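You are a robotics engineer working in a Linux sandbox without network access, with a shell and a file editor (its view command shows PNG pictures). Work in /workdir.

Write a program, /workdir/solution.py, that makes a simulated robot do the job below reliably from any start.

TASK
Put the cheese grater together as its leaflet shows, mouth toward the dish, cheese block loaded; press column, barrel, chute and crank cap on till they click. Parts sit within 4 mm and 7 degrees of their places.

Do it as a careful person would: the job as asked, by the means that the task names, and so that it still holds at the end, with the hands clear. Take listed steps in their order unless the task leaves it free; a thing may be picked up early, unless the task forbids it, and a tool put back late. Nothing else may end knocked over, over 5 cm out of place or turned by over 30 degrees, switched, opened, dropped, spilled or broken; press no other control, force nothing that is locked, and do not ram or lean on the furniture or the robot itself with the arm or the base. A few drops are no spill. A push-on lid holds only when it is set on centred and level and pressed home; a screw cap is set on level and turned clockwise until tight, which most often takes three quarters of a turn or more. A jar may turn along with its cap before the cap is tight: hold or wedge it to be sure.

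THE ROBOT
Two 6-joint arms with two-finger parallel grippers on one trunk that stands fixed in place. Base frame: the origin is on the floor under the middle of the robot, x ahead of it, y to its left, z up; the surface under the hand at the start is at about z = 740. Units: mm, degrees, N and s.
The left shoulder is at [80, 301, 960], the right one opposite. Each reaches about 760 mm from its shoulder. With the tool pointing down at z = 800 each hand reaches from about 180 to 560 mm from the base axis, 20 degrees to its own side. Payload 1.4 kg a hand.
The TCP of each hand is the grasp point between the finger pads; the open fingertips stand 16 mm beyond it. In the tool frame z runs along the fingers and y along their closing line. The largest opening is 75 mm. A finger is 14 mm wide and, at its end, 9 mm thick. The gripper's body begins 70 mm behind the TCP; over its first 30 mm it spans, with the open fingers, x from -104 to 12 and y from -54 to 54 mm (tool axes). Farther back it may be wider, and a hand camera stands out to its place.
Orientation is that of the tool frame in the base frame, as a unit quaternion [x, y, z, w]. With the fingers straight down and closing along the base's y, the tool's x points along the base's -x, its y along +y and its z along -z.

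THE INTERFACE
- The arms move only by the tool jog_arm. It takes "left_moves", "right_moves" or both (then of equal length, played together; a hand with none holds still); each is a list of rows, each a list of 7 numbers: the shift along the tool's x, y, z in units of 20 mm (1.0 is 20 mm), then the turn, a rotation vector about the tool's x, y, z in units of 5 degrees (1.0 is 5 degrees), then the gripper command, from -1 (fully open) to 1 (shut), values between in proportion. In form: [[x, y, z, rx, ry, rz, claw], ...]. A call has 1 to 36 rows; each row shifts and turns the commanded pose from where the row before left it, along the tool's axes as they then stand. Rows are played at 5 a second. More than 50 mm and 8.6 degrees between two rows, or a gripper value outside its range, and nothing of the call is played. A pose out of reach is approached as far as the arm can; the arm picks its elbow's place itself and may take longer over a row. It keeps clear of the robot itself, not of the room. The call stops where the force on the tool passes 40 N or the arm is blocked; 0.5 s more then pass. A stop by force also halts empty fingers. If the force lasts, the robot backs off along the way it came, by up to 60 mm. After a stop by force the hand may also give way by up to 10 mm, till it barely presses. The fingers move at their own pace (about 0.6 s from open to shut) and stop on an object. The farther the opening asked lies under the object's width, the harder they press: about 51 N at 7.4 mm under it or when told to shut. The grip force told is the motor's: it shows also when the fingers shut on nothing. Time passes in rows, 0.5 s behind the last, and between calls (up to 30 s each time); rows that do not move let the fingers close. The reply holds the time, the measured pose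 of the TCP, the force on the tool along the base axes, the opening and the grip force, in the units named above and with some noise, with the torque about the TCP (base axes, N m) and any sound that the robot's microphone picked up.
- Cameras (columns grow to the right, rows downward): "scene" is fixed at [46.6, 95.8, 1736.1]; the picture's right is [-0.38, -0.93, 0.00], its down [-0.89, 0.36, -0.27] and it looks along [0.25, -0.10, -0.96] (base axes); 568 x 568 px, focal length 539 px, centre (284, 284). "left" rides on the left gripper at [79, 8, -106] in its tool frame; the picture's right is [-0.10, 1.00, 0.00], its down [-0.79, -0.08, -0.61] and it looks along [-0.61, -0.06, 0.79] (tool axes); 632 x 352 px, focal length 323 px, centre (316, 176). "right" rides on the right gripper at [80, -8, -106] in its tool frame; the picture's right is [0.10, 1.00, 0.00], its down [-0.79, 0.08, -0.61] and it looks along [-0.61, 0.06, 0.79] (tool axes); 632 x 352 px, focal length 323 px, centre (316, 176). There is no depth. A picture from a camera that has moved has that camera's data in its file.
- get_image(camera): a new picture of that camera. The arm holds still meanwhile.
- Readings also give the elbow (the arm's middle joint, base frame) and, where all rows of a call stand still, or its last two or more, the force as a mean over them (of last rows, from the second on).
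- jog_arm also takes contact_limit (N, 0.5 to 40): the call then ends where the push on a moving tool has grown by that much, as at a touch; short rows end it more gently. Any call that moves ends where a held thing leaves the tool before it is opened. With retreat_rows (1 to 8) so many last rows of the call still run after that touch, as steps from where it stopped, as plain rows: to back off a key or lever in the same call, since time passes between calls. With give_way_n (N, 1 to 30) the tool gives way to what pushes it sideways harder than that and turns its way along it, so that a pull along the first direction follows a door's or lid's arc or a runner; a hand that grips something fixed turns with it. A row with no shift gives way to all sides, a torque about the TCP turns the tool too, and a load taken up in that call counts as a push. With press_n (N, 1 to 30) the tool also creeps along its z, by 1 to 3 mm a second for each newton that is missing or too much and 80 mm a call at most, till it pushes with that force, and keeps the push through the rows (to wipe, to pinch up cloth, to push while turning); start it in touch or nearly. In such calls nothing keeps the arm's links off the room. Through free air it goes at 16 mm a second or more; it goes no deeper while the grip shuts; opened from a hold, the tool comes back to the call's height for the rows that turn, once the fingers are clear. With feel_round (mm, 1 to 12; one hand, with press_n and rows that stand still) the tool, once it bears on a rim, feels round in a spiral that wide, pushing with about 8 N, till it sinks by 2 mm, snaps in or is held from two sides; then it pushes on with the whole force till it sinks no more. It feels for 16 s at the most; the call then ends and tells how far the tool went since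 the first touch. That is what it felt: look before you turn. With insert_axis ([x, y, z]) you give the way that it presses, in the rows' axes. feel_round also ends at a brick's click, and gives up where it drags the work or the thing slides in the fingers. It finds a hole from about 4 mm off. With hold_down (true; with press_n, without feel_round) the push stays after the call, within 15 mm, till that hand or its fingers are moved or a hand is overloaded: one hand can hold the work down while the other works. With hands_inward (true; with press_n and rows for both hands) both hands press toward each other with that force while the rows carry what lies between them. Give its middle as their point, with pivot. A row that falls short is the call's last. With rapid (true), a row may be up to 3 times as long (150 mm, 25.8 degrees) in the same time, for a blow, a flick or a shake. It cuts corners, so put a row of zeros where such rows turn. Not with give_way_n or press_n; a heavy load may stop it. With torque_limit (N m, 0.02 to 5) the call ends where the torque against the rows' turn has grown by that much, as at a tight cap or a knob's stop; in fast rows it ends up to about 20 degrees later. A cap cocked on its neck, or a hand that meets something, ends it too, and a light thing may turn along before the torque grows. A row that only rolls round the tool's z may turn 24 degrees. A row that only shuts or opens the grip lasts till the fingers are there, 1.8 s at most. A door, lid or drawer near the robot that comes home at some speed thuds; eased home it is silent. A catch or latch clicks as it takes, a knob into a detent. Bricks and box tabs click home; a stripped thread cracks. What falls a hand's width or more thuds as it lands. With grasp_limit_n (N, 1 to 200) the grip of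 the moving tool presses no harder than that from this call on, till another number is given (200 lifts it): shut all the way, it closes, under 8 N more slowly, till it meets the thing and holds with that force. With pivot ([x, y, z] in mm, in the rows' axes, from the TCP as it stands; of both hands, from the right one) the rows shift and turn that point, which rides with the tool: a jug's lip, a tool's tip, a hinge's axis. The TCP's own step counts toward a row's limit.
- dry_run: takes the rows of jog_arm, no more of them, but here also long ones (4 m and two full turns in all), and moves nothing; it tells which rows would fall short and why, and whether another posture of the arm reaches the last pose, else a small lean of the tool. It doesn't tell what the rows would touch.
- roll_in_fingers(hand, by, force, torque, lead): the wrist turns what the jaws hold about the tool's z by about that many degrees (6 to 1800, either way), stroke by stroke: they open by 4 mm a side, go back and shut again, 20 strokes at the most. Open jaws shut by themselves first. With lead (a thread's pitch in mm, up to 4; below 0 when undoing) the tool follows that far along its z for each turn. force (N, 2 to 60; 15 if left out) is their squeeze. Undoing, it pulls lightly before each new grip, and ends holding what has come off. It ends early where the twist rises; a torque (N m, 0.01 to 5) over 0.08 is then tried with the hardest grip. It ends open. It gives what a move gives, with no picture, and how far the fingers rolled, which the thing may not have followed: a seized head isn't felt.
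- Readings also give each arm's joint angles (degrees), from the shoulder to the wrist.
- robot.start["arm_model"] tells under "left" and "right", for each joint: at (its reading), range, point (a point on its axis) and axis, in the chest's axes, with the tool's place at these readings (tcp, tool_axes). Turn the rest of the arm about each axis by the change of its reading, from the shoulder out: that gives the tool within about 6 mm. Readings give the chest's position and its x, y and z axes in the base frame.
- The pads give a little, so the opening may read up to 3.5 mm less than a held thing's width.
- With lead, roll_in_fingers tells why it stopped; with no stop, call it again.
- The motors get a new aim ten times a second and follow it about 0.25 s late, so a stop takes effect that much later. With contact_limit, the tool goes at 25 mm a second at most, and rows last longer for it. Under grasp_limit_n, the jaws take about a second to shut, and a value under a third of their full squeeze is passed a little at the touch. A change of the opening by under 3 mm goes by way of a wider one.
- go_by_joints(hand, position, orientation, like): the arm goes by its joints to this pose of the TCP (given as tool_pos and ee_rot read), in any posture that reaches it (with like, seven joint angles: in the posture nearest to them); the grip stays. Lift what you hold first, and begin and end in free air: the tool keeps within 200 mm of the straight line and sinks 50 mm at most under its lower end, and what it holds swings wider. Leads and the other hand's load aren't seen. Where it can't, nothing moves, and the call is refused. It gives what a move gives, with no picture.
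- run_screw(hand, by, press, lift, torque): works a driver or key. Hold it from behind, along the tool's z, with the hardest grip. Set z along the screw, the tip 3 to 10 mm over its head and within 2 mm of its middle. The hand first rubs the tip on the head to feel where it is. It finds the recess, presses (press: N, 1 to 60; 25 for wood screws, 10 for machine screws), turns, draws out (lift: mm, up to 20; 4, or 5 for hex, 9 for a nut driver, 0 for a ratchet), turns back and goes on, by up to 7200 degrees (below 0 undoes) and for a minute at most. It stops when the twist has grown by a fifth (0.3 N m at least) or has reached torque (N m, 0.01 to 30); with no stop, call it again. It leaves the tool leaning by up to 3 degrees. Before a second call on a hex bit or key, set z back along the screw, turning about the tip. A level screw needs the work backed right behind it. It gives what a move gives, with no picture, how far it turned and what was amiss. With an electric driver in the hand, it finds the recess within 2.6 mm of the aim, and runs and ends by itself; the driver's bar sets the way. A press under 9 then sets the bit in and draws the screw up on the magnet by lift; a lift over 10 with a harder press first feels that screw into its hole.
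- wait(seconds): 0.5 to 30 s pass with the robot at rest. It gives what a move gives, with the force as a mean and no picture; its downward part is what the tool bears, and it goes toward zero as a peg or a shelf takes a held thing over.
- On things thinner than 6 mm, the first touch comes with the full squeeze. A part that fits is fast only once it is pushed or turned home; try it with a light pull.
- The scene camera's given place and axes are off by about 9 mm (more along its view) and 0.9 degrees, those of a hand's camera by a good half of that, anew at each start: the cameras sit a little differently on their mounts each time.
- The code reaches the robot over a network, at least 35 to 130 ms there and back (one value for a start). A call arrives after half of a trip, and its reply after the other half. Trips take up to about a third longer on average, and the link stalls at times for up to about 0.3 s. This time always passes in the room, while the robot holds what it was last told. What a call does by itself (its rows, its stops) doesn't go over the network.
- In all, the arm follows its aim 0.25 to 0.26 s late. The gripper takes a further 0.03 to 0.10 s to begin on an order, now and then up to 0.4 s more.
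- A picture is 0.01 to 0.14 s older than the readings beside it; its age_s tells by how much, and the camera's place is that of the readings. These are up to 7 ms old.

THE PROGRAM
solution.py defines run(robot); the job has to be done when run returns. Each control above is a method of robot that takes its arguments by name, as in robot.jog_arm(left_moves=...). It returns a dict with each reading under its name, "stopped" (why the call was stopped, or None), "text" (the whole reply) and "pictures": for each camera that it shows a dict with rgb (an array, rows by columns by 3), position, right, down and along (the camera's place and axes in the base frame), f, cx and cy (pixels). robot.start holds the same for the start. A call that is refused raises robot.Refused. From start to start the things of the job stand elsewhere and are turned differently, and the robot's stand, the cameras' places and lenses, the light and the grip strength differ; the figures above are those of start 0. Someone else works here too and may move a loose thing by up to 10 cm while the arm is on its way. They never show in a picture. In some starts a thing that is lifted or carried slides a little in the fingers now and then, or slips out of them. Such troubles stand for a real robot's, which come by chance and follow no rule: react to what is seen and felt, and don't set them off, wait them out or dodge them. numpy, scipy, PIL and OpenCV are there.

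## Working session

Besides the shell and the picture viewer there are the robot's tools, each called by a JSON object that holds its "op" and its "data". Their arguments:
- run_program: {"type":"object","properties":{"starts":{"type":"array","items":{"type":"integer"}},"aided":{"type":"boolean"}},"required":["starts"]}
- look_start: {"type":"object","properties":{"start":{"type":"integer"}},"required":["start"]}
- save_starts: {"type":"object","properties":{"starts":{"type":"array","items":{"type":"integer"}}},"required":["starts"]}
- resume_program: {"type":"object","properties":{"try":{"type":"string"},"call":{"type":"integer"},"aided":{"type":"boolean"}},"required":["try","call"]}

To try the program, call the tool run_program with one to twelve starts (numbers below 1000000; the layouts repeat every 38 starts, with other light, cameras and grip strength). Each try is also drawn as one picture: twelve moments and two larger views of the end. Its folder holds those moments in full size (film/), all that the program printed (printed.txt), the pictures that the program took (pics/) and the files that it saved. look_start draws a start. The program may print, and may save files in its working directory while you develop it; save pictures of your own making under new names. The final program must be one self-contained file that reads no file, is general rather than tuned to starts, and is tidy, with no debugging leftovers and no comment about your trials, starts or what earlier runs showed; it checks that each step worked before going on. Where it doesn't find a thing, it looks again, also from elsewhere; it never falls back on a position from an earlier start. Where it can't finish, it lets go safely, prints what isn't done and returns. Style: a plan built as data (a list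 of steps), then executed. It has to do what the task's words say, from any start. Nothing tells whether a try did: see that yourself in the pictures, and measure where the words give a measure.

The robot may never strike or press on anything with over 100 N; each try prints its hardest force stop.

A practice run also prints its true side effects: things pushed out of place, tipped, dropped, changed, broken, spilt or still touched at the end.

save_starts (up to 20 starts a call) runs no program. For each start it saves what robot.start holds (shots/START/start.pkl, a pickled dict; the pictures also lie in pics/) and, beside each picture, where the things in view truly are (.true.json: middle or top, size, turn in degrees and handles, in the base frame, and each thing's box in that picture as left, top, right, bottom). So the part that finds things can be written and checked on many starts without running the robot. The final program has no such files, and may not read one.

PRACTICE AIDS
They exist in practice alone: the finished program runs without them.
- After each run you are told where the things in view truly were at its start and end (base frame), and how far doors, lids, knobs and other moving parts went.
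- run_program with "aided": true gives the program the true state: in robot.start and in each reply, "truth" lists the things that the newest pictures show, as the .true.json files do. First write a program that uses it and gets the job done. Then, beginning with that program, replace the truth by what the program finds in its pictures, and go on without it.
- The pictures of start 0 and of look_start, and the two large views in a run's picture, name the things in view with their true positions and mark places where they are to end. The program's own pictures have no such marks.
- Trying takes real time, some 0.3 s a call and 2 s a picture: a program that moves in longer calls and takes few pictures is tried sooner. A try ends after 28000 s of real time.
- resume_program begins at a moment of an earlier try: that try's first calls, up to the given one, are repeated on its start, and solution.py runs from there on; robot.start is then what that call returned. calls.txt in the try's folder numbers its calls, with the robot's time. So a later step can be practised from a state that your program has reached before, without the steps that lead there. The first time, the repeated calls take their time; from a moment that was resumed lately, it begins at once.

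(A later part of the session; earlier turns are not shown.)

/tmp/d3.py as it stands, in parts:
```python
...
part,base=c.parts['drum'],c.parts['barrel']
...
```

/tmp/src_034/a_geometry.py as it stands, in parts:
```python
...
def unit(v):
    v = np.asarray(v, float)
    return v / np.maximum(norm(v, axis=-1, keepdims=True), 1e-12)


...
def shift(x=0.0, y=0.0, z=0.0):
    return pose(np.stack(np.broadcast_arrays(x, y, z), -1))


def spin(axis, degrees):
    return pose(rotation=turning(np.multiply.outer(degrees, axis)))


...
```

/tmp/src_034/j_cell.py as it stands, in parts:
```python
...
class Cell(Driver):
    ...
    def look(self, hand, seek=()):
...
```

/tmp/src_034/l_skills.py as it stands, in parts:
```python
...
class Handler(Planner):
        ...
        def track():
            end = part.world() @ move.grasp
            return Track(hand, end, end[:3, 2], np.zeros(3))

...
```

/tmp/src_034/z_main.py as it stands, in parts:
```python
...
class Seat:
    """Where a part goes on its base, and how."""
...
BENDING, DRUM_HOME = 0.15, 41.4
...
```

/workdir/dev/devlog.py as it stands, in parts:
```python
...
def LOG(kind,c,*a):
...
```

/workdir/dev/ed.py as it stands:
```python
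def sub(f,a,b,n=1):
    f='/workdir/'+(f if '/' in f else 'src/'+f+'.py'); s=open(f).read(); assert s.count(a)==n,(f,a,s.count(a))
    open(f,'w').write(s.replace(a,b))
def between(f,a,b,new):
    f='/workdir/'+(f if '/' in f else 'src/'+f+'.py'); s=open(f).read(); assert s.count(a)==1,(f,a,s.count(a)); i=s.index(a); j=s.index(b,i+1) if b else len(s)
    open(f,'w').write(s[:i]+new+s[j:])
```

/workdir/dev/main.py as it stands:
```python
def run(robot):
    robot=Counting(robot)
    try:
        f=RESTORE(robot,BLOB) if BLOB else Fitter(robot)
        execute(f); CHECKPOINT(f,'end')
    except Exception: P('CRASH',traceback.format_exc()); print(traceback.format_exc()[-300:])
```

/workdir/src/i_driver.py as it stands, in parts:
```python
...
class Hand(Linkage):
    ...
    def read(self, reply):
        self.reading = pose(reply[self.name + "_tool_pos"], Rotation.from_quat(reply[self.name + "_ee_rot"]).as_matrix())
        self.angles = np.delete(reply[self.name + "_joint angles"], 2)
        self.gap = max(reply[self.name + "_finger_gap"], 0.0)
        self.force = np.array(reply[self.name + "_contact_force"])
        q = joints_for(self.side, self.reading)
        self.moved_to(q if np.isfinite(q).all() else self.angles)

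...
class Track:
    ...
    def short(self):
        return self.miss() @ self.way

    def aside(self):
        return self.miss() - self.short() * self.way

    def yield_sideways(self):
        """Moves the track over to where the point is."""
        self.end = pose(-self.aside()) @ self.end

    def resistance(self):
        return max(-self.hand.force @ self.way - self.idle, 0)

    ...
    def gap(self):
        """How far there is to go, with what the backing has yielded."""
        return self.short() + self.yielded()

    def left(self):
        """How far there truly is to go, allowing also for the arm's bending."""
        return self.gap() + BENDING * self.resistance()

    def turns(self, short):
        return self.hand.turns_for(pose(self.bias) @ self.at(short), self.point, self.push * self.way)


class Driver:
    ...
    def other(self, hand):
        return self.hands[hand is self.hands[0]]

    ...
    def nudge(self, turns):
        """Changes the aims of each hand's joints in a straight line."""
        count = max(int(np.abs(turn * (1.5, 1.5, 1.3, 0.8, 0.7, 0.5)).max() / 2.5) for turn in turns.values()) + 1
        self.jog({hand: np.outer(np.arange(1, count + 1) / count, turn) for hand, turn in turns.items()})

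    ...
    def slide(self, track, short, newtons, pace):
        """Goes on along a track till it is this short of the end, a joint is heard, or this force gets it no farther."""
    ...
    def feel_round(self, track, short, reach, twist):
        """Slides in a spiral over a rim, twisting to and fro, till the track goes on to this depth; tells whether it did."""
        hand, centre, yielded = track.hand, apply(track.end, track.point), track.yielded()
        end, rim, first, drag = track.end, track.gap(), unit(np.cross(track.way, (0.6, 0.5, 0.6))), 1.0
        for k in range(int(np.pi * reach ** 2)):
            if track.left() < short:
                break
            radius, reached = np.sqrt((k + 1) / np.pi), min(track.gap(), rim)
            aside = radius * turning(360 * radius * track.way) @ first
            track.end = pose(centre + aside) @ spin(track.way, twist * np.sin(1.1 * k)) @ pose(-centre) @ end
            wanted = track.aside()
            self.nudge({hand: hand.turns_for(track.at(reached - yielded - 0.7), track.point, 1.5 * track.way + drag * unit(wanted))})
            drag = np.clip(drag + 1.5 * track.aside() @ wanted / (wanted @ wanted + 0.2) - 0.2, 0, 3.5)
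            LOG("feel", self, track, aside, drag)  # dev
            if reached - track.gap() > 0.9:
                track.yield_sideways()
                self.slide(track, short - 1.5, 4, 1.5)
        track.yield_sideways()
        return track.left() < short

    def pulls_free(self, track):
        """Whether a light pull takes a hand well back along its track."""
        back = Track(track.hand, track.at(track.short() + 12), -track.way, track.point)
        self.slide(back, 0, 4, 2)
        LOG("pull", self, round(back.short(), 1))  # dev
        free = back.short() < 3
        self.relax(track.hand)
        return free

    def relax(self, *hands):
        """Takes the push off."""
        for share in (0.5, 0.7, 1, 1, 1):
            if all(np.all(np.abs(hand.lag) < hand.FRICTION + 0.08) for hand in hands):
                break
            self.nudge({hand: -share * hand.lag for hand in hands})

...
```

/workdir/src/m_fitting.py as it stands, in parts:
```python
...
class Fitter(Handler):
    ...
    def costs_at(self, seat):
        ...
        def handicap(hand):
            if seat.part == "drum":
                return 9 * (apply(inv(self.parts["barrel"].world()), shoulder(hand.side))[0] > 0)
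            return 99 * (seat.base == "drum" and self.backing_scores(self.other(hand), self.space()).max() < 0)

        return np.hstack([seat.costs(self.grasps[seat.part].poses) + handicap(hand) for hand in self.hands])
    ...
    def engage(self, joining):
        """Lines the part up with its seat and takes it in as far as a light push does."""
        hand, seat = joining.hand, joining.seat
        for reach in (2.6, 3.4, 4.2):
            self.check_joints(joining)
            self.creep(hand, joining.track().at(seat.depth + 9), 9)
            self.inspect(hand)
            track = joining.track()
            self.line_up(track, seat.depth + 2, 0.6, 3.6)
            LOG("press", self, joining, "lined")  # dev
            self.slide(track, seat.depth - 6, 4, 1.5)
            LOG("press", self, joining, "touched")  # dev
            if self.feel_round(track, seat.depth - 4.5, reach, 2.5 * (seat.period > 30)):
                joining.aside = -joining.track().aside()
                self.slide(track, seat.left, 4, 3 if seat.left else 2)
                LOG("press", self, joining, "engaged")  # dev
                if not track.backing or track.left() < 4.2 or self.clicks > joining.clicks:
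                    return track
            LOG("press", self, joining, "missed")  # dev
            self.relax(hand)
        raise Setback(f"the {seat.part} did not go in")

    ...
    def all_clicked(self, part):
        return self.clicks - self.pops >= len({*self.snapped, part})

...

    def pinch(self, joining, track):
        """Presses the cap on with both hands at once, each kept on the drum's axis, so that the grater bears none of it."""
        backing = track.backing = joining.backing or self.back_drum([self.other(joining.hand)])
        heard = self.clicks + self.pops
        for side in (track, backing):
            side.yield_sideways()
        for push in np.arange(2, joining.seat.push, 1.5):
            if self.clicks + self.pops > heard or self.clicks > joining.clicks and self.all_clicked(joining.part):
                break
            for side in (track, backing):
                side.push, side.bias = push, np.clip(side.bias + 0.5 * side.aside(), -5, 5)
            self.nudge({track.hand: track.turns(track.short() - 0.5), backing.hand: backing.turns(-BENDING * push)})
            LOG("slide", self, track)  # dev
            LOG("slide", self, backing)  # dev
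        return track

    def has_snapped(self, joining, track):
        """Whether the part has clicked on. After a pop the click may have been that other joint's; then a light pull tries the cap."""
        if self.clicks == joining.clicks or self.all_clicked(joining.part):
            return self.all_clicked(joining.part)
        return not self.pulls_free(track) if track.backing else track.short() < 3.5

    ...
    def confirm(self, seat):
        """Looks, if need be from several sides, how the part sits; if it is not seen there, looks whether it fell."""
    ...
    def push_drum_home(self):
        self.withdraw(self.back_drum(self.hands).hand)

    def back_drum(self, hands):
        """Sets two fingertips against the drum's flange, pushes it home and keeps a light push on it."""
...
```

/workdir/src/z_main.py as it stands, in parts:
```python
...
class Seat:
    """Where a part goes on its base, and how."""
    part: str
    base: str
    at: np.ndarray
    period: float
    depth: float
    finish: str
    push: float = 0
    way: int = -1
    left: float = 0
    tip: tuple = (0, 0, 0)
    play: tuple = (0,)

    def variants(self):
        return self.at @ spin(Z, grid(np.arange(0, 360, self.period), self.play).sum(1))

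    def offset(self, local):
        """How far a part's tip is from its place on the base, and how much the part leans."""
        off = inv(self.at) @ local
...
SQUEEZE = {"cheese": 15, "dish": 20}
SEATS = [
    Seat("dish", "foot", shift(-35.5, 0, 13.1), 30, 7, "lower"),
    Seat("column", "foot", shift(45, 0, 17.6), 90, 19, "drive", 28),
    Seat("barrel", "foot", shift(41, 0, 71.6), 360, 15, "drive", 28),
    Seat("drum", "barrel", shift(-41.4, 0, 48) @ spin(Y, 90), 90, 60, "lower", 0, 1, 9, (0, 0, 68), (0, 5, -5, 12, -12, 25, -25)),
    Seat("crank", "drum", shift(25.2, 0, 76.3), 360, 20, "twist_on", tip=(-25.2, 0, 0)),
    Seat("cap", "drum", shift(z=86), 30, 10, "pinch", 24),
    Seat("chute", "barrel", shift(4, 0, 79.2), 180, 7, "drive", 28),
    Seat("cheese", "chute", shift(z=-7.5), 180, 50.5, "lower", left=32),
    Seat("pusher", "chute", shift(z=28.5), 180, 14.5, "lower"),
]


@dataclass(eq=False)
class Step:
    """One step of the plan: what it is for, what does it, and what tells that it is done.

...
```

```bash
cd /workdir; rm -rf /tmp/src_035; cp -r src /tmp/src_035; cat > /tmp/e1.py <<'EOF'
exec(open('/workdir/dev/ed.py').read())
sub('m_fitting','''            self.slide(track, seat.depth - 6, 4, 1.5)
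''','''            self.slide(track, seat.depth - seat.bite - 1.5, 4, 1.5)
''')
sub('m_fitting','self.feel_round(track, seat.depth - 4.5, reach','self.feel_round(track, seat.depth - seat.bite, reach')
sub('m_fitting','if not track.backing or track.left() < 4.2 or self.clicks > joining.clicks:','if track.left() < seat.left + seat.slack or self.clicks > joining.clicks:')
between('m_fitting','    def pinch(self','    def has_snapped','''    def pinch(self, joining, track):
        """Presses the cap on against the other hand; as long as nothing is heard, eases off and presses anew, a little harder."""
        track.backing = joining.backing or self.back_drum([self.other(joining.hand)])
        heard = self.clicks + self.pops
        for newtons in np.linspace(13, joining.seat.push, 3):
            if self.clicks + self.pops > heard or self.clicks > joining.clicks and self.all_clicked(joining.part):
                break
            self.squeeze(track, newtons)
            self.relax(*self.hands)
        return track

''')
sub('i_driver','''    def pulls_free(self''','''    def squeeze(self, track, newtons):
        """Pushes harder and harder till a joint is heard. The backing keeps its place and pushes back no harder than that."""
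        backing, heard, excess = track.backing, self.clicks + self.pops, 0.0
        for side in (track, backing):
            side.yield_sideways()
            side.bias = np.zeros(3)
        for push in np.arange(2, newtons, 1.5):
            if self.clicks + self.pops > heard or max(norm(hand.force) for hand in self.hands) > 29:
                break
            excess = np.clip(excess + 0.4 * (backing.resistance() - track.resistance() - 5), 0, 0.5 * push)
            track.push, backing.push = push, push - excess
            for side in (track, backing):
                side.bias = np.clip(side.bias + 0.5 * side.aside(), (-4, -4, -1), (4, 4, 1))
            self.nudge({track.hand: track.turns(track.short() - 0.5), backing.hand: backing.turns(-BENDING * backing.push)})
            LOG("slide", self, track)  # dev
            LOG("slide", self, backing)  # dev

    def pulls_free(self''')
sub('i_driver','''        end, rim, first, drag = track.end, track.gap(), unit(np.cross(track.way, (0.6, 0.5, 0.6))), 1.0
        for k in range(int(np.pi * reach ** 2)):
            if track.left() < short:
''','''        end, rim, first, drag, pops = track.end, track.gap(), unit(np.cross(track.way, (0.6, 0.5, 0.6))), 1.0, self.pops
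        for k in range(int(np.pi * reach ** 2)):
            if track.left() < short or self.pops > pops:
''')
sub('m_fitting','''        if seat.part == "drum":
            self.look(joining.hand)
            self.push_drum_home()
''','''        if seat.part == "drum":
            self.look(joining.hand)
            self.confirm(seat) if joining.part.misses else self.push_drum_home()
''') if False else None
between('z_main','SEATS = [','\n\n@dataclass(eq=False)','''SEATS = [
    Seat("dish", "foot", shift(-35.5, 0, 13.1), 30, 7, "lower"),
    Seat("column", "foot", shift(45, 0, 17.6), 90, 19, "drive", push=28),
    Seat("barrel", "foot", shift(41, 0, 71.6), 360, 15, "drive", push=28),
    Seat("drum", "barrel", shift(-DRUM_HOME, 0, 48) @ spin(Y, 90), 90, 60, "lower", way=1, bite=9, left=9, slack=15,
         tip=(0, 0, 68), play=(0, 5, -5, 12, -12, 25, -25)),
    Seat("crank", "drum", shift(25.2, 0, 76.3), 360, 20, "twist_on", tip=(-25.2, 0, 0)),
    Seat("cap", "drum", shift(z=86), 30, 10, "pinch", push=21, slack=4.2),
    Seat("chute", "barrel", shift(4, 0, 79.2), 180, 7, "drive", push=28),
    Seat("cheese", "chute", shift(z=-7.5), 180, 50.5, "lower", left=32, slack=10),
    Seat("pusher", "chute", shift(z=28.5), 180, 14.5, "lower"),
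]
''')
sub('z_main','''    """Where a part goes on its base, and how."""
''','''    """Where a part goes on its base, and how.

    It fits `at` a pose, again after each `period` of turn, and within `play` of those. Its `tip` goes in by `depth` along
    `way` times its z, and has found the way in after `bite`. The hand takes it on till `left` remains, or `slack` more;
    `finish` names what is done then, with `push` newtons at most."""
''')
sub('z_main','''    left: float = 0
''','''    bite: float = 4.5
    left: float = 0
    slack: float = np.inf
''')
EOF
python /tmp/e1.py; cat src/l_skills.py
```

```text
# ---------------------------------------------------------------- handling the parts

class Handler(Planner):
    def read_square(self):
        """Looks at the drum's shaft from close by, and turns the drum's frame to the flats of its square if they are seen."""
        drum, scores = self.parts["drum"], np.zeros(len(ROLLS))
        there = drum.world()
        point, axis = apply(there, 82 * Z), there[:3, 2]
        across = unit(np.cross(axis, Z + 0.3 * X))
        sides = [axis + spoke for spoke in spokes(3)] if axis[2] > 0.7 else [axis + 1.3 * Z + k * across for k in (-0.8, 0.8, 0)]
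        for hand in sorted(self.hands, key=lambda hand: norm(point - shoulder(hand.side))):
            if scores.max() < 0.3 and any(self.viewpoint(hand, point, distance, 0, sides[0]) is not None for distance in (170, 250)):
                self.park(self.other(hand))
                self.set_gap(hand, OPEN)
                for side in sides:
                    if "drum" in self.look_at(hand, point, 170, side=side):
                        scores += self.scene.square_scores(self.view, hand.camera)
                        LOG("square", self, ROLLS[scores.argmax()], scores.max())  # dev
        if scores.any() and drum.known():
            drum.roll(ROLLS[scores.argmax()])
        turns = drum.world() @ spin(Z, (0, 90, 180, 270))
        drum.roll(90 * turns[:, 2, 0].argmin())
        LOG("rolled", self, drum)  # dev

    def seize(self, part, move):
        """Brings the fingers round a part, looking on the way, and shuts them."""
        hand, planned = move.hand, part.world()

        def track():
            end = part.world() @ move.grasp
            return Track(hand, end, end[:3, 2], np.zeros(3))

        self.park(self.other(hand))
        self.set_gap(hand, move.gap)
        self.go(hand, track().at(HOVER))
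        for back, seek in ((24, [part.name] * (part.name != "drum" and part.bearer is None)), (0, [])):
            unseen = part.name not in self.look(hand, seek) and back > 0
            if unseen and (part.misses or not self.restlessness) or max(apart(planned, part.world())) > 12:
                part.sightings = 1
                raise Setback(f"the {part.name} is not seen where it was")
            try:
                self.line_up(track(), back, 2.0 if back else 0.9, 16 if back else 8)
            except Setback:
                move.grasps.shun(move.grasp)
                raise
        self.set_gap(hand, 0, grasp_limit_n=SQUEEZE.get(part.name, 200))
        if not -5 < hand.gap - move.width < 3:
            move.grasps.shun(move.grasp)
            self.set_gap(hand, move.gap)
            part.sightings = 1
            raise Setback(f"the {part.name} was not caught")
        hand.held, hand.grip, hand.move, move.origin = part, hand.gap, move, planned
        in_pads = to_step(inv(hand.world()) @ part.world() @ move.grasp) * (1, 0, 1, 0, 1, 0)
        play, into = 0.3 if move.grasps.flats[move.index] else 1.8, adjoint(move.grasp)
        part.put(hand, from_step(in_pads) @ inv(move.grasp), into @ spread(1, 0.5, 1, play, 1.5, play) @ into.T)

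    def pick(self, part, move, away):
        self.seize(part, move)
        move.hand.haven = pose(away) @ move.hand.world()
        self.creep(move.hand, move.hand.haven, 23)
        self.inspect(move.hand)

    def sees_held(self, hand):
        """Looks at what the hand holds, and lower down if it is not where it was."""
        part, was, down = hand.held, hand.held.local, -hand.world()[2, :3]
        for drop, slide in ((0, 1.2), (0, 5), (12, 5), (24, 5), (36, 5), (48, 5)):
            if hand.notice_loss():
                raise Setback(f"the {part.name} slipped from the fingers")
            part.local, into = pose(drop * down) @ was, adjoint(inv(was))
            self.belief.forget(part.slot, into @ spread(slide, 0.2, slide, 0.15 * slide, 2 * slide, 0.15 * slide) @ into.T, 1.0)
            if part.name in self.look(hand):
                return True
        part.local = was
        return False

    def inspect(self, hand):
        if not self.sees_held(hand):
            raise Setback(f"the {hand.held.name} is not seen in the fingers")
        if abs(hand.gap - hand.grip) > 2.5 or norm(apply(hand.held.local, hand.move.grasp[:3, 3])) > 10:
            raise Setback(f"the {hand.held.name} has slid in the fingers")

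    def release(self, hand):
        self.set_gap(hand, hand.move.gap)
        hand.held, hand.haven = None, hand.world() @ shift(z=-HOVER)

    def withdraw(self, hand):
        if apart(hand.world(), hand.haven)[0] > 4:
            self.creep(hand, hand.haven, 19)

    def set_down(self, hand, there):
        """Lowers the held part to a pose on the table. If it is not seen, or has turned too far in the fingers for that,
        the hand comes down as planned and feels for the table."""
        part = hand.held

        def way_down():
            seen, end = self.sees_held(hand), there @ inv(part.local)
            joints = hand.joints_at(np.array([end, end @ shift(z=-HOVER)]))
            balls = arm_balls(hand.frames_at(joints[0]), finger_balls(hand.gap))
            exact = seen and leeway(joints).min() > 0 and self.space([part]).clearance(balls) > -6
            end = end if exact else there @ hand.move.grasp
            return Track(hand, end, -Z, apply(inv(end) @ there, part.shape.middle)), 3 if exact else 55

        down, short = way_down()
        self.go(hand, down.at(short + 40))
        down, short = way_down()
        attempt(self.line_up, down, short, 1.5, 14)
        attempt(self.slide, down, -4, 2, 2)
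        self.relax(hand)
        self.release(hand)
        part.lay(there, 3, 3)
        self.withdraw(hand)
        if part.name not in self.look(hand, [part.name] * (part.name != "drum")):
            part.sightings = 0

    def put_away(self, hand):
        """Sets what the hand holds down on a free spot."""
        part, move = hand.held, hand.move
        self.park(self.other(hand))
        for places in self.stops(part):
            scores = move.grasps.rate(hand, self.space([part]), places, LIFT)[:, move.index]
            if scores.max() > 0:
                return self.set_down(hand, places[scores.argmax()])
        self.set_down(hand, move.origin)

    def set_aside(self, part, stand, shunned=None):
        """Moves a loose part to a spot from which it can be taken with the grater on this stand; tells whether anything moved."""
        goals, reach = np.zeros((0, 4, 4)), np.zeros(0)
        for places in self.stops(part, shunned):
            places = places[places[:, 2, 2] > 0.99]
            goals, reach = np.vstack([goals, places]), np.r_[reach, self.reach_later(part, places, stand)]
            if np.sum(reach > 34) > 2 * len(places):
                break
        return self.shift_part(part, goals, np.minimum(36 - reach, 99), -10)

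    def shift_part(self, part, goals, costs, least):
        """Carries a loose part to the best of these poses on the table, or to a stop on the way, if that scores enough."""
        wish = part, LIFT, goals, LIFT, costs[:, None]
        if not len(goals):
            return False
        move = self.choose(*wish)
        if move.score < 8 and self.make_room(wish, move.score):
            return True
        if move.score > least:
            self.pick(part, move, LIFT)
            self.set_down(move.hand, goals[move.goal] if move.stop is None else move.stop)
        return move.score > least

    def make_room(self, wish, score):
        """Sets aside a loose part without which a carry would be much easier; tells whether there was one."""
        part, _, goals, *_ = wish
        others = [other for other in self.loose() if other is not part and other not in self.waiting]
        others = sorted(others, key=lambda other: min(apart(other.world(), there)[0] for there in (part.world(), goals[0])))[:4]
        if not others or self.choose(*wish, without=others).score <= score + 6:
            return False
        for count in range(1, len(others) + 1):
            move = self.choose(*wish, without=others[:count])
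            if move.score > score + 6:
                hands = carried(move.tools, np.vstack([PALM_BALLS, (0, 0, -20, 45), (-70, 0, -55, 40)])).reshape(-1, 4)
                self.waiting.append(part)
                try:
                    return self.set_aside(others[count - 1], self.parts["foot"].world(), hands)
                finally:
                    self.waiting.pop()
        return False

    def toppled(self):
        return [part for part in self.loose() if part.name != "drum" and lean_of(part.world()) > 60]

    def all_upright(self):
        return not self.toppled()

    def stand_up(self):
        """Turns a toppled part as far toward upright as a hand can, and lets it settle on a free spot."""
        part = self.toppled()[0]
        spots = np.array([*islice(self.spots(part, part.shape.radius + 10), 3)]).reshape(-1, 1, 4, 4)
        for leans in np.array([(0, 13, 26), (39, 50, 62), (88, 102, 117)])[:3 if lean_of(part.world()) > 120 else 2]:
            turns = YAWS[:, None, None] @ pose(rotation=turning(spokes(4)[:, None] * leans[:, None]))
            goals = (spots @ part.shape.resting(turns.reshape(-1, 4, 4))).reshape(-1, 4, 4)
            if self.shift_part(part, goals, 0.2 * (lean_of(goals) - leans[0]), 10 - self.restlessness):
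                return
        raise Setback(f"the {part.name} cannot be stood up")

    def grater_has_room(self):
        return self.parts["dish"].bearer is not None or not self.hemmed_in()

    def give_grater_room(self):
        if not any(self.set_aside(part, self.parts["foot"].world()) for part in self.hemmed_in()):
            raise Setback("a part is in the grater's way and cannot be moved")

    def foot_stands_well(self):
        foot = self.parts["foot"]
        return self.parts["column"].bearer is foot or self.ease(foot.world()) > 24

    def move_foot(self):
        """Drags the foot by its peg as far as the grip holds, or first clears a part out of its way."""
        foot = self.parts["foot"]
        move, way, blockers = self.choose_stand()
        LOG("stand", self, way[0], way[-1], blockers)  # dev
        swept = carried(way, grid(np.linspace(-70, 70, 7), (-35, 0, 35), [8], [15])).reshape(-1, 4)
        if blockers:
            if not self.set_aside(blockers[0], way[-1], swept):
                raise Setback(f"the {blockers[0].name} is in the foot's way and cannot be moved")
            return
        hand = move.hand
        self.seize(foot, move)
        start, count = foot.world(), int(np.add(*apart(way[0], way[-1])) / 8) + 1
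        for there in dragging(start, standing(*way[-1, :2, 3], yaw_of(way[-1])), [*np.arange(1, count) / count, 1, 1]):
            self.nudge({hand: hand.turns_for(shift(z=1) @ there @ inv(foot.local), 0 * Z) + hand.lag - hand.idle_lag()})
            if abs(hand.gap - hand.grip) > 2:
                break
        self.let_go_of_foot(hand)
        self.withdraw(hand)
        self.look(hand, ["foot"])

    def let_go_of_foot(self, hand):
        foot = hand.held
        self.relax(hand)
        foot.lay(standing(*foot.world()[:2, 3], yaw_of(foot.world())), 4, 4)
        foot.sightings = 0
        self.release(hand)

    def recover(self):
        """Gets both hands empty and into free air."""
        self.relax(*self.hands)
        for hand in self.hands:
            if hand.held is self.parts["foot"]:
                self.let_go_of_foot(hand)
            hand.notice_loss()
            self.withdraw(hand)
        for hand in self.hands:
            if hand.held:
                self.put_away(hand)

    def hands_clear(self):
        return all(not hand.held and np.abs(hand.q - REST).max() <= 5 for hand in self.hands)

    def stand_clear(self):
        for hand in self.hands:
            self.park(hand)
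```

```bash
cd /workdir; W=190 dev/sm.sh 035_start259 'STEP\|SETBACK\|CHOOSE\|SQUARE\|MOVED' | sed -n 5,40p; cat src/k_planner.py
```

```text
[97] CHOOSE column [628.6 24.6 739.9] yaw 39 take 17 end 37 direct 17 stops 1 score 19
[97] CHOOSE column [628.6 24.6 739.9] yaw 39 take 36 end 37 direct 34 stops 1 score 34
[97] CHOOSE column [628.6 24.6 739.9] yaw 39 take 23 end 37 direct 23 stops 1 score 24
[97] CHOOSE crank [540.5 131.1 740. ] yaw 102 take 29 end 33 direct 27 stops 1 score 27
[134] CHOOSE column [628.4 24. 739.9] yaw 39 take 28 end 37 direct 28 stops 1 score 28
[204] STEP put the barrel in its place clicks 1-0/1
[204] CHOOSE barrel [398. 253. 739.9] yaw -73 take 37 end 36 direct 36 stops 1 score 36
[286] STEP put the drum in its place clicks 2-0/2
[296] CHOOSE drum [577.3 336.5 739.9] yaw -118 take 37 end 35 direct -inf stops 1156 score 17
[296] CHOOSE drum [577.3 336.5 739.9] yaw -118 take 37 end 35 direct -inf stops 309 score 24
[296] CHOOSE drum [577.3 336.5 739.9] yaw -118 take 37 end 35 direct -inf stops 540 score 22
[296] CHOOSE drum [577.3 336.5 739.9] yaw -118 take 37 end 35 direct -inf stops 386 score 23
[296] CHOOSE pusher [603. 133.3 740.2] yaw 42 take 37 end 37 direct 37 stops 1 score 37
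[343] CHOOSE drum [577.3 336.6 739.9] yaw -119 take 37 end 35 direct -inf stops 617 score 23
[394] CHOOSE drum [519.5 -33.2 767. ] yaw -20 tilt 92 take 34 end 35 direct -inf stops 232 score 26
[453] CHOOSE drum [562.4 157.5 766.8] yaw 161 tilt 92 take 29 end 35 direct -inf stops 1926 score -inf
[453] CHOOSE drum [562.4 157.5 766.8] yaw 161 tilt 92 take 29 end 35 direct -inf stops 463 score 17
[453] CHOOSE cheese [485.8 -72.3 739.8] yaw 137 take 37 end 37 direct 37 stops 1 score 37
[503] CHOOSE drum [562.1 158.1 766.9] yaw 156 tilt 91 take 18 end 35 direct -inf stops 78 score 17
[503] CHOOSE drum [562.1 158.1 766.9] yaw 156 tilt 91 take 18 end 35 direct -inf stops 78 score 18
[559] CHOOSE drum [552.3 114.9 765.5] yaw 160 tilt 91 take 24 end 35 direct -inf stops 78 score 21
[559] CHOOSE drum [552.3 114.9 765.5] yaw 160 tilt 91 take 24 end 35 direct -inf stops 78 score 22
[599] SETBACK fetch < fit < attempt :: the drum could not be taken the right way
[609] CHOOSE drum [547.3 112.8 766.8] yaw 140 tilt 92 take 31 end 35 direct 30 stops 1 score 30
[701] MOVED drum 680 [401, 56, 860] -6 -> 701 [400, 45, 860] -4 tilt 90
[701] STEP put the crank in its place clicks 2-0/2
[711] CHOOSE crank [515.6 244.7 740. ] yaw -0 take 35 end 35 direct -inf stops 199 score 19
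[711] CHOOSE crank [515.6 244.7 740. ] yaw -0 take 35 end 35 direct -inf stops 181 score 19
[751] CHOOSE crank [528.2 205.8 740. ] yaw 81 take 35 end 35 direct -inf stops 91 score 23
[788] CHOOSE crank [528.9 15.8 740. ] yaw 101 take 34 end 35 direct 28 stops 1 score 28
[861] MOVED pusher 832 [392, -52, 773] -59 -> 861 [393, -59, 771] -64
[861] STEP put the cap in its place clicks 2-0/2
[861] CHOOSE cap [ 560.3 -129.3 739.7] yaw 11 take 34 end 32 direct 30 stops 1 score 30
[938] STEP put the chute in its place clicks 3-0/3
[938] CHOOSE chute [ 358.1 -152.3 739.9] yaw 79 take 37 end 36 direct 35 stops 1 score 35
[1012] STEP put the cheese in its place clicks 4-0/4
# ---------------------------------------------------------------- choosing hands, grasps and stops

LIFT = 45 * Z
YAWS = spin(Z, np.arange(0, 360, 20))


@dataclass
class Move:
    """One carry: which hand takes the part by which of its grasps, and to which goal or first to which stop on the table.

    `tools` are the poses in which a hand will take or leave the part on its whole way."""
    hand: Hand
    grasps: Grasps
    index: int
    score: float
    goal: int = None
    stop: np.ndarray = None
    origin: np.ndarray = None
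    tools: np.ndarray = None

    def __post_init__(self):
        self.grasp, self.width, self.gap = (values[self.index] for values in (self.grasps.poses, self.grasps.widths, self.grasps.gaps))


def dragging(start, ends, shares):
    """The poses at these shares of a straight drag over the table, to each of these ends."""
    ends, shares = inv(start) @ ends, np.array(shares)
    return start @ pose(ends[..., None, :3, 3] * shares[:, None]) @ spin(Z, yaw_of(ends)[..., None] * shares)


def assembled(stand):
    """The poses of the parts of the finished grater, in their order."""
    built = {"foot": stand}
    for seat in SEATS:
        built[seat.part] = built[seat.base] @ seat.at
    return built


class Planner(Cell):
    STOP_COST = 7.0

    def __init__(self, robot):
        super().__init__(robot)
        self.grasps = {name: Grasps(name, self.parts.get(name, self.parts["drum"]).shape) for name in GRIPS}
        self.restlessness, self.waiting = 0.0, []

    def spots(self, part, radius, shunned=None):
        """Spots on the table that are well apart from each other, and by this radius from the other things and some balls."""
        (near, right), (far, left) = self.span
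        spots = grid(np.arange(near + max(radius - 25, 0), far + 1, 12), np.arange(right, left + 1, 12), [TABLE + 8])
        space = self.space([part])
        space.balls = shunned
        balls = np.c_[spots, np.full(len(spots), radius)][:, None] + np.outer((0, 2 * part.shape.middle[2] - 20), (0, 0, 1, 0))
        room = space.clearance(balls, 30, table=False)
        room -= 0.01 * norm(spots[:, :2] - (400, 60), axis=1)
        while room.max() > 3:
            spot = spots[room.argmax()]
            room[norm(spots - spot, axis=1) < 42] = 0
            yield standing(*spot[:2], 0)

    def stops(self, part, shunned=None):
        """For each free spot, the poses in which the part may be left there: upright, as it last lay, or a drum on its side."""
        rests, radius = [YAWS[:5] if part.period == 1 else YAWS], norm(part.shape.corners[:, :2], axis=1).max()
        if part.name == "drum" or part.lay_at[2, 2] < 0.99:
            lying = spin(Y, 92.2) @ spin(Z, (0, 90, 180, 270)) if part.name == "drum" else part.lay_at
            rests += [*part.shape.resting(YAWS[:, None] @ lying)]
            radius = max(radius, 0.82 * part.shape.radius)
        return (spot @ np.vstack(rests) for spot in self.spots(part, radius, shunned))

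    def choose(self, part, lift, goals, away, costs, without=()):
        """The first carry on the best way of the part to one of these poses, if need be by way of the table."""
        grasps, space = self.grasps[part.name], self.space([part, *without])

        def rate(places, away):
            return np.hstack([grasps.rate(hand, space, places, away) for hand in self.hands])

        def weaker(a, b):
            return 0.8 * np.minimum(a, b) + 0.1 * (a + b)

        taking, ending = rate(part.world()[None], lift)[0], rate(goals, away) - costs
        enough = weaker(taking.max(), ending.max()) - self.STOP_COST - 2
        scores = weaker(taking, ending.max(0))
        stops, stopping = [HERE], np.full((1, len(scores)), -np.inf)
        onward, worth = stopping, ending.max(0)
        for tried, places in enumerate(self.stops(part)):
            if scores.max() >= enough - 0.7 * tried:
                break
            stops, stopping, worth = [*stops, *places], np.vstack([stopping, rate(places, LIFT)]), ending.max(0)
            for _ in range(3):
                onward = weaker(stopping, weaker(stopping, worth).max(1, keepdims=True)) - self.STOP_COST
                worth = np.maximum(worth, onward.max(0))
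            scores = weaker(taking, worth)
        first = (scores + self.restlessness * self.rng.random(len(scores))).argmax()
        LOG("choose", self, part, taking, ending, stops, scores)  # dev
        side, index = divmod(first, len(grasps.poses))
        move, way = Move(self.hands[side], grasps, index, scores[first]), [(part.world(), first)]
        while len(way) < 7 and ending[:, grasp := way[-1][1]].max() < onward[:, grasp].max():
            stop = onward[:, grasp].argmax()
            way += [(stops[stop], grasp), (stops[stop], weaker(stopping[stop], worth).argmax())]
        move.goal, move.stop = ending[:, way[-1][1]].argmax(), way[1][0] if way[1:] else None
        move.tools = np.array([place @ grasps.poses[grasp % len(grasps.poses)] for place, grasp in (*way, (goals[move.goal], way[-1][1]))])
        return move

    def grater(self, stand, before):
        """The room with the grater on this stand, as far as it is built when the turn of some part comes."""
        built = assembled(stand)
        placed = [(self.parts[name].shape, built[name]) for name in list(built)[:list(built).index(before)]]
        return Space(self.room, placed + [(part.shape, part.world()) for part in self.scene.known() if part.name == "hopper"])

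    def reach_later(self, part, places, stand):
        """How well a part could be picked up from these places when its turn comes."""
        space = self.grater(stand, part.name)
        return np.max([self.grasps[part.name].rate(hand, space, places, LIFT) for hand in self.hands], (0, 2))

    def hemmed_in(self):
        """The loose parts over which the grater would grow."""
        stand = self.parts["foot"].world()
        return [part for part in self.loose() if part.name != "dish"
                and self.reach_later(part, part.world()[None], stand)[0] < min(self.reach_later(part, part.world()[None], shift(y=999))[0] - 4, 24)]

    def ease(self, stand):
        """How well one hand could work at the crank and the other at the mouth, with the foot standing so."""
        built, space = assembled(stand), self.grater(stand, "drum")
        built["flange"], built["drum"], axis = built["drum"], built["drum"] @ shift(z=-9), built["drum"][:3, 2]

        def rate(name, hand, away):
            grasps = self.grasps[name]
            return grasps.rate(hand, space, built[name][None], away * axis)[0, grasps.standing | (away < 0)].max()

        best = -np.inf
        for hand in self.hands:
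            if (crank := rate("crank", hand, 45)) > 0:
                other = self.other(hand)
                best = max(best, min(crank, rate("cap", hand, 35), rate("flange", other, -20), rate("drum", other, -80)))
        return best

    def choose_stand(self):
        """The shortest drag of the foot to where the work is easy, and the loose parts that are in its way."""
        foot, grasps, loose = self.parts["foot"], self.grasps["foot"], self.loose()
        start = foot.world()
        yaws = [yaw_of(start), *grid((90, -90), (0, 12, -12, 24, -24)).sum(1)]
        x, y, yaw = grid(np.arange(260, 540, 20), np.arange(-60, 200, 20), yaws).T
        ways = dragging(start, standing(x, y, yaw), np.linspace(0, 1, 9))
        corners = apply(ways, foot.shape.corners[foot.shape.corners[:, 2] < 1])
        front = min(self.span[0][0] - 15, corners[0, 0, :, 0].min())
        clear = (self.room.distance(corners) > 25) & (corners[..., 0] > front) & (corners[..., 1] > self.room.mill + 185)
        into = inv(ways)
        hit = np.array([foot.shape.distance(apply(into, np.r_[apply(part.world(), part.shape.middle)[:2], TABLE + 5])).min(1)
                        < norm(part.shape.corners[:, :2], axis=1).max() + 10 for part in loose]).T
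        costs = np.add(*apart(start, ways[:, -1])) + 70 * hit.sum(1)
        for k in sorted(np.flatnonzero(clear[:, -1].all(1)), key=costs.__getitem__):
            if self.ease(ways[k, -1]) > 32:
                blockers = list(compress(loose, hit[k]))
                space = self.space([foot, *blockers, self.parts["dish"]] if self.parts["dish"].bearer else [foot, *blockers])
                scores = np.array([grasps.rate(hand, space, ways[k], 0 * Z).min(0) for hand in self.hands])
                if scores.max() > 15:
                    side, index = np.unravel_index(scores.argmax(), scores.shape)
                    return Move(self.hands[side], grasps, index, scores.max()), ways[k], blockers
        raise Setback("no better place was found for the foot")
```

```bash
cd /workdir; cat > /tmp/e2.py <<'EOF'
exec(open('/workdir/dev/ed.py').read())
sub('m_fitting','''        if seat.part == "drum":
            self.look(joining.hand)
            self.push_drum_home()
''','''        if seat.part == "drum" and "drum" in self.look(joining.hand):
            self.push_drum_home()
''')
EOF
python /tmp/e2.py; export OMP_NUM_THREADS=1 OPENBLAS_NUM_THREADS=1; cat dev/allfake.sh; (FK=a timeout 500 python dev/fake.py 0 2>&1 | tail -5) & (FK=b timeout 500 python dev/fake.py 18 2>&1 | tail -5); wait; cat build.py
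```

```text
#!/bin/bash
cd /workdir; export OMP_NUM_THREADS=1 OPENBLAS_NUM_THREADS=1
(FK=a timeout 2000 python dev/fake.py $(seq 0 2 37) > /tmp/a.txt 2>&1 & FK=b timeout 2000 python dev/fake.py $(seq 1 2 37) > /tmp/b.txt 2>&1; wait)
cat /tmp/a.txt /tmp/b.txt | grep -v "is put" | uniq | cut -c1-130 | sed 's/ calls /:/; s/ secs /,/' | tr '\n' ' '; echo
cat /tmp/fk[ab]/log.txt | grep '=====\|CHOOSE\|STAND\|STEP move' | awk '/=====/{k=$4; n=0} /STAND|STEP move/{print k,$0} /CHOOSE/{ if (($NF=="-inf" || $NF+0<'${1:-17}') && n++<1) print k, $0}' | cut -c1-150
the grater is put together
18 calls 403 secs 26
the grater is put together
0 calls 422 secs 28
"""python build.py final | dev [devmain.py] [checkpoint.bin]"""
import sys,glob,base64
HEAD='''"""Puts the cheese grater together as its leaflet shows."""

from dataclasses import dataclass
from itertools import compress, islice

import cv2
import numpy as np
from numpy.linalg import inv, norm
from scipy.linalg import block_diag
from scipy.spatial import ConvexHull
from scipy.spatial.distance import cdist
from scipy.spatial.transform import Rotation
'''
src='\n\n'.join([HEAD]+[open(f).read() for f in sorted(glob.glob('/workdir/src/[a-z]_*.py'))])
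if sys.argv[1]=='final':
    src=''.join(l for l in src.splitlines(True) if not l.rstrip().endswith('# dev'))
else:
    src+='\n'+open('/workdir/dev/devlog.py').read()
    src+='\nBLOB=%r\n'%(base64.b64encode(open(sys.argv[3],'rb').read()).decode() if len(sys.argv)>3 else None)
    src+=open(sys.argv[2] if len(sys.argv)>2 else '/workdir/dev/main.py').read()
compile(src,'solution.py','exec')
open('/workdir/solution.py','w').write(src)
print(len(src.splitlines()),'lines')
```

```bash
cd /workdir; python build.py dev
```

```text
2626 lines
```

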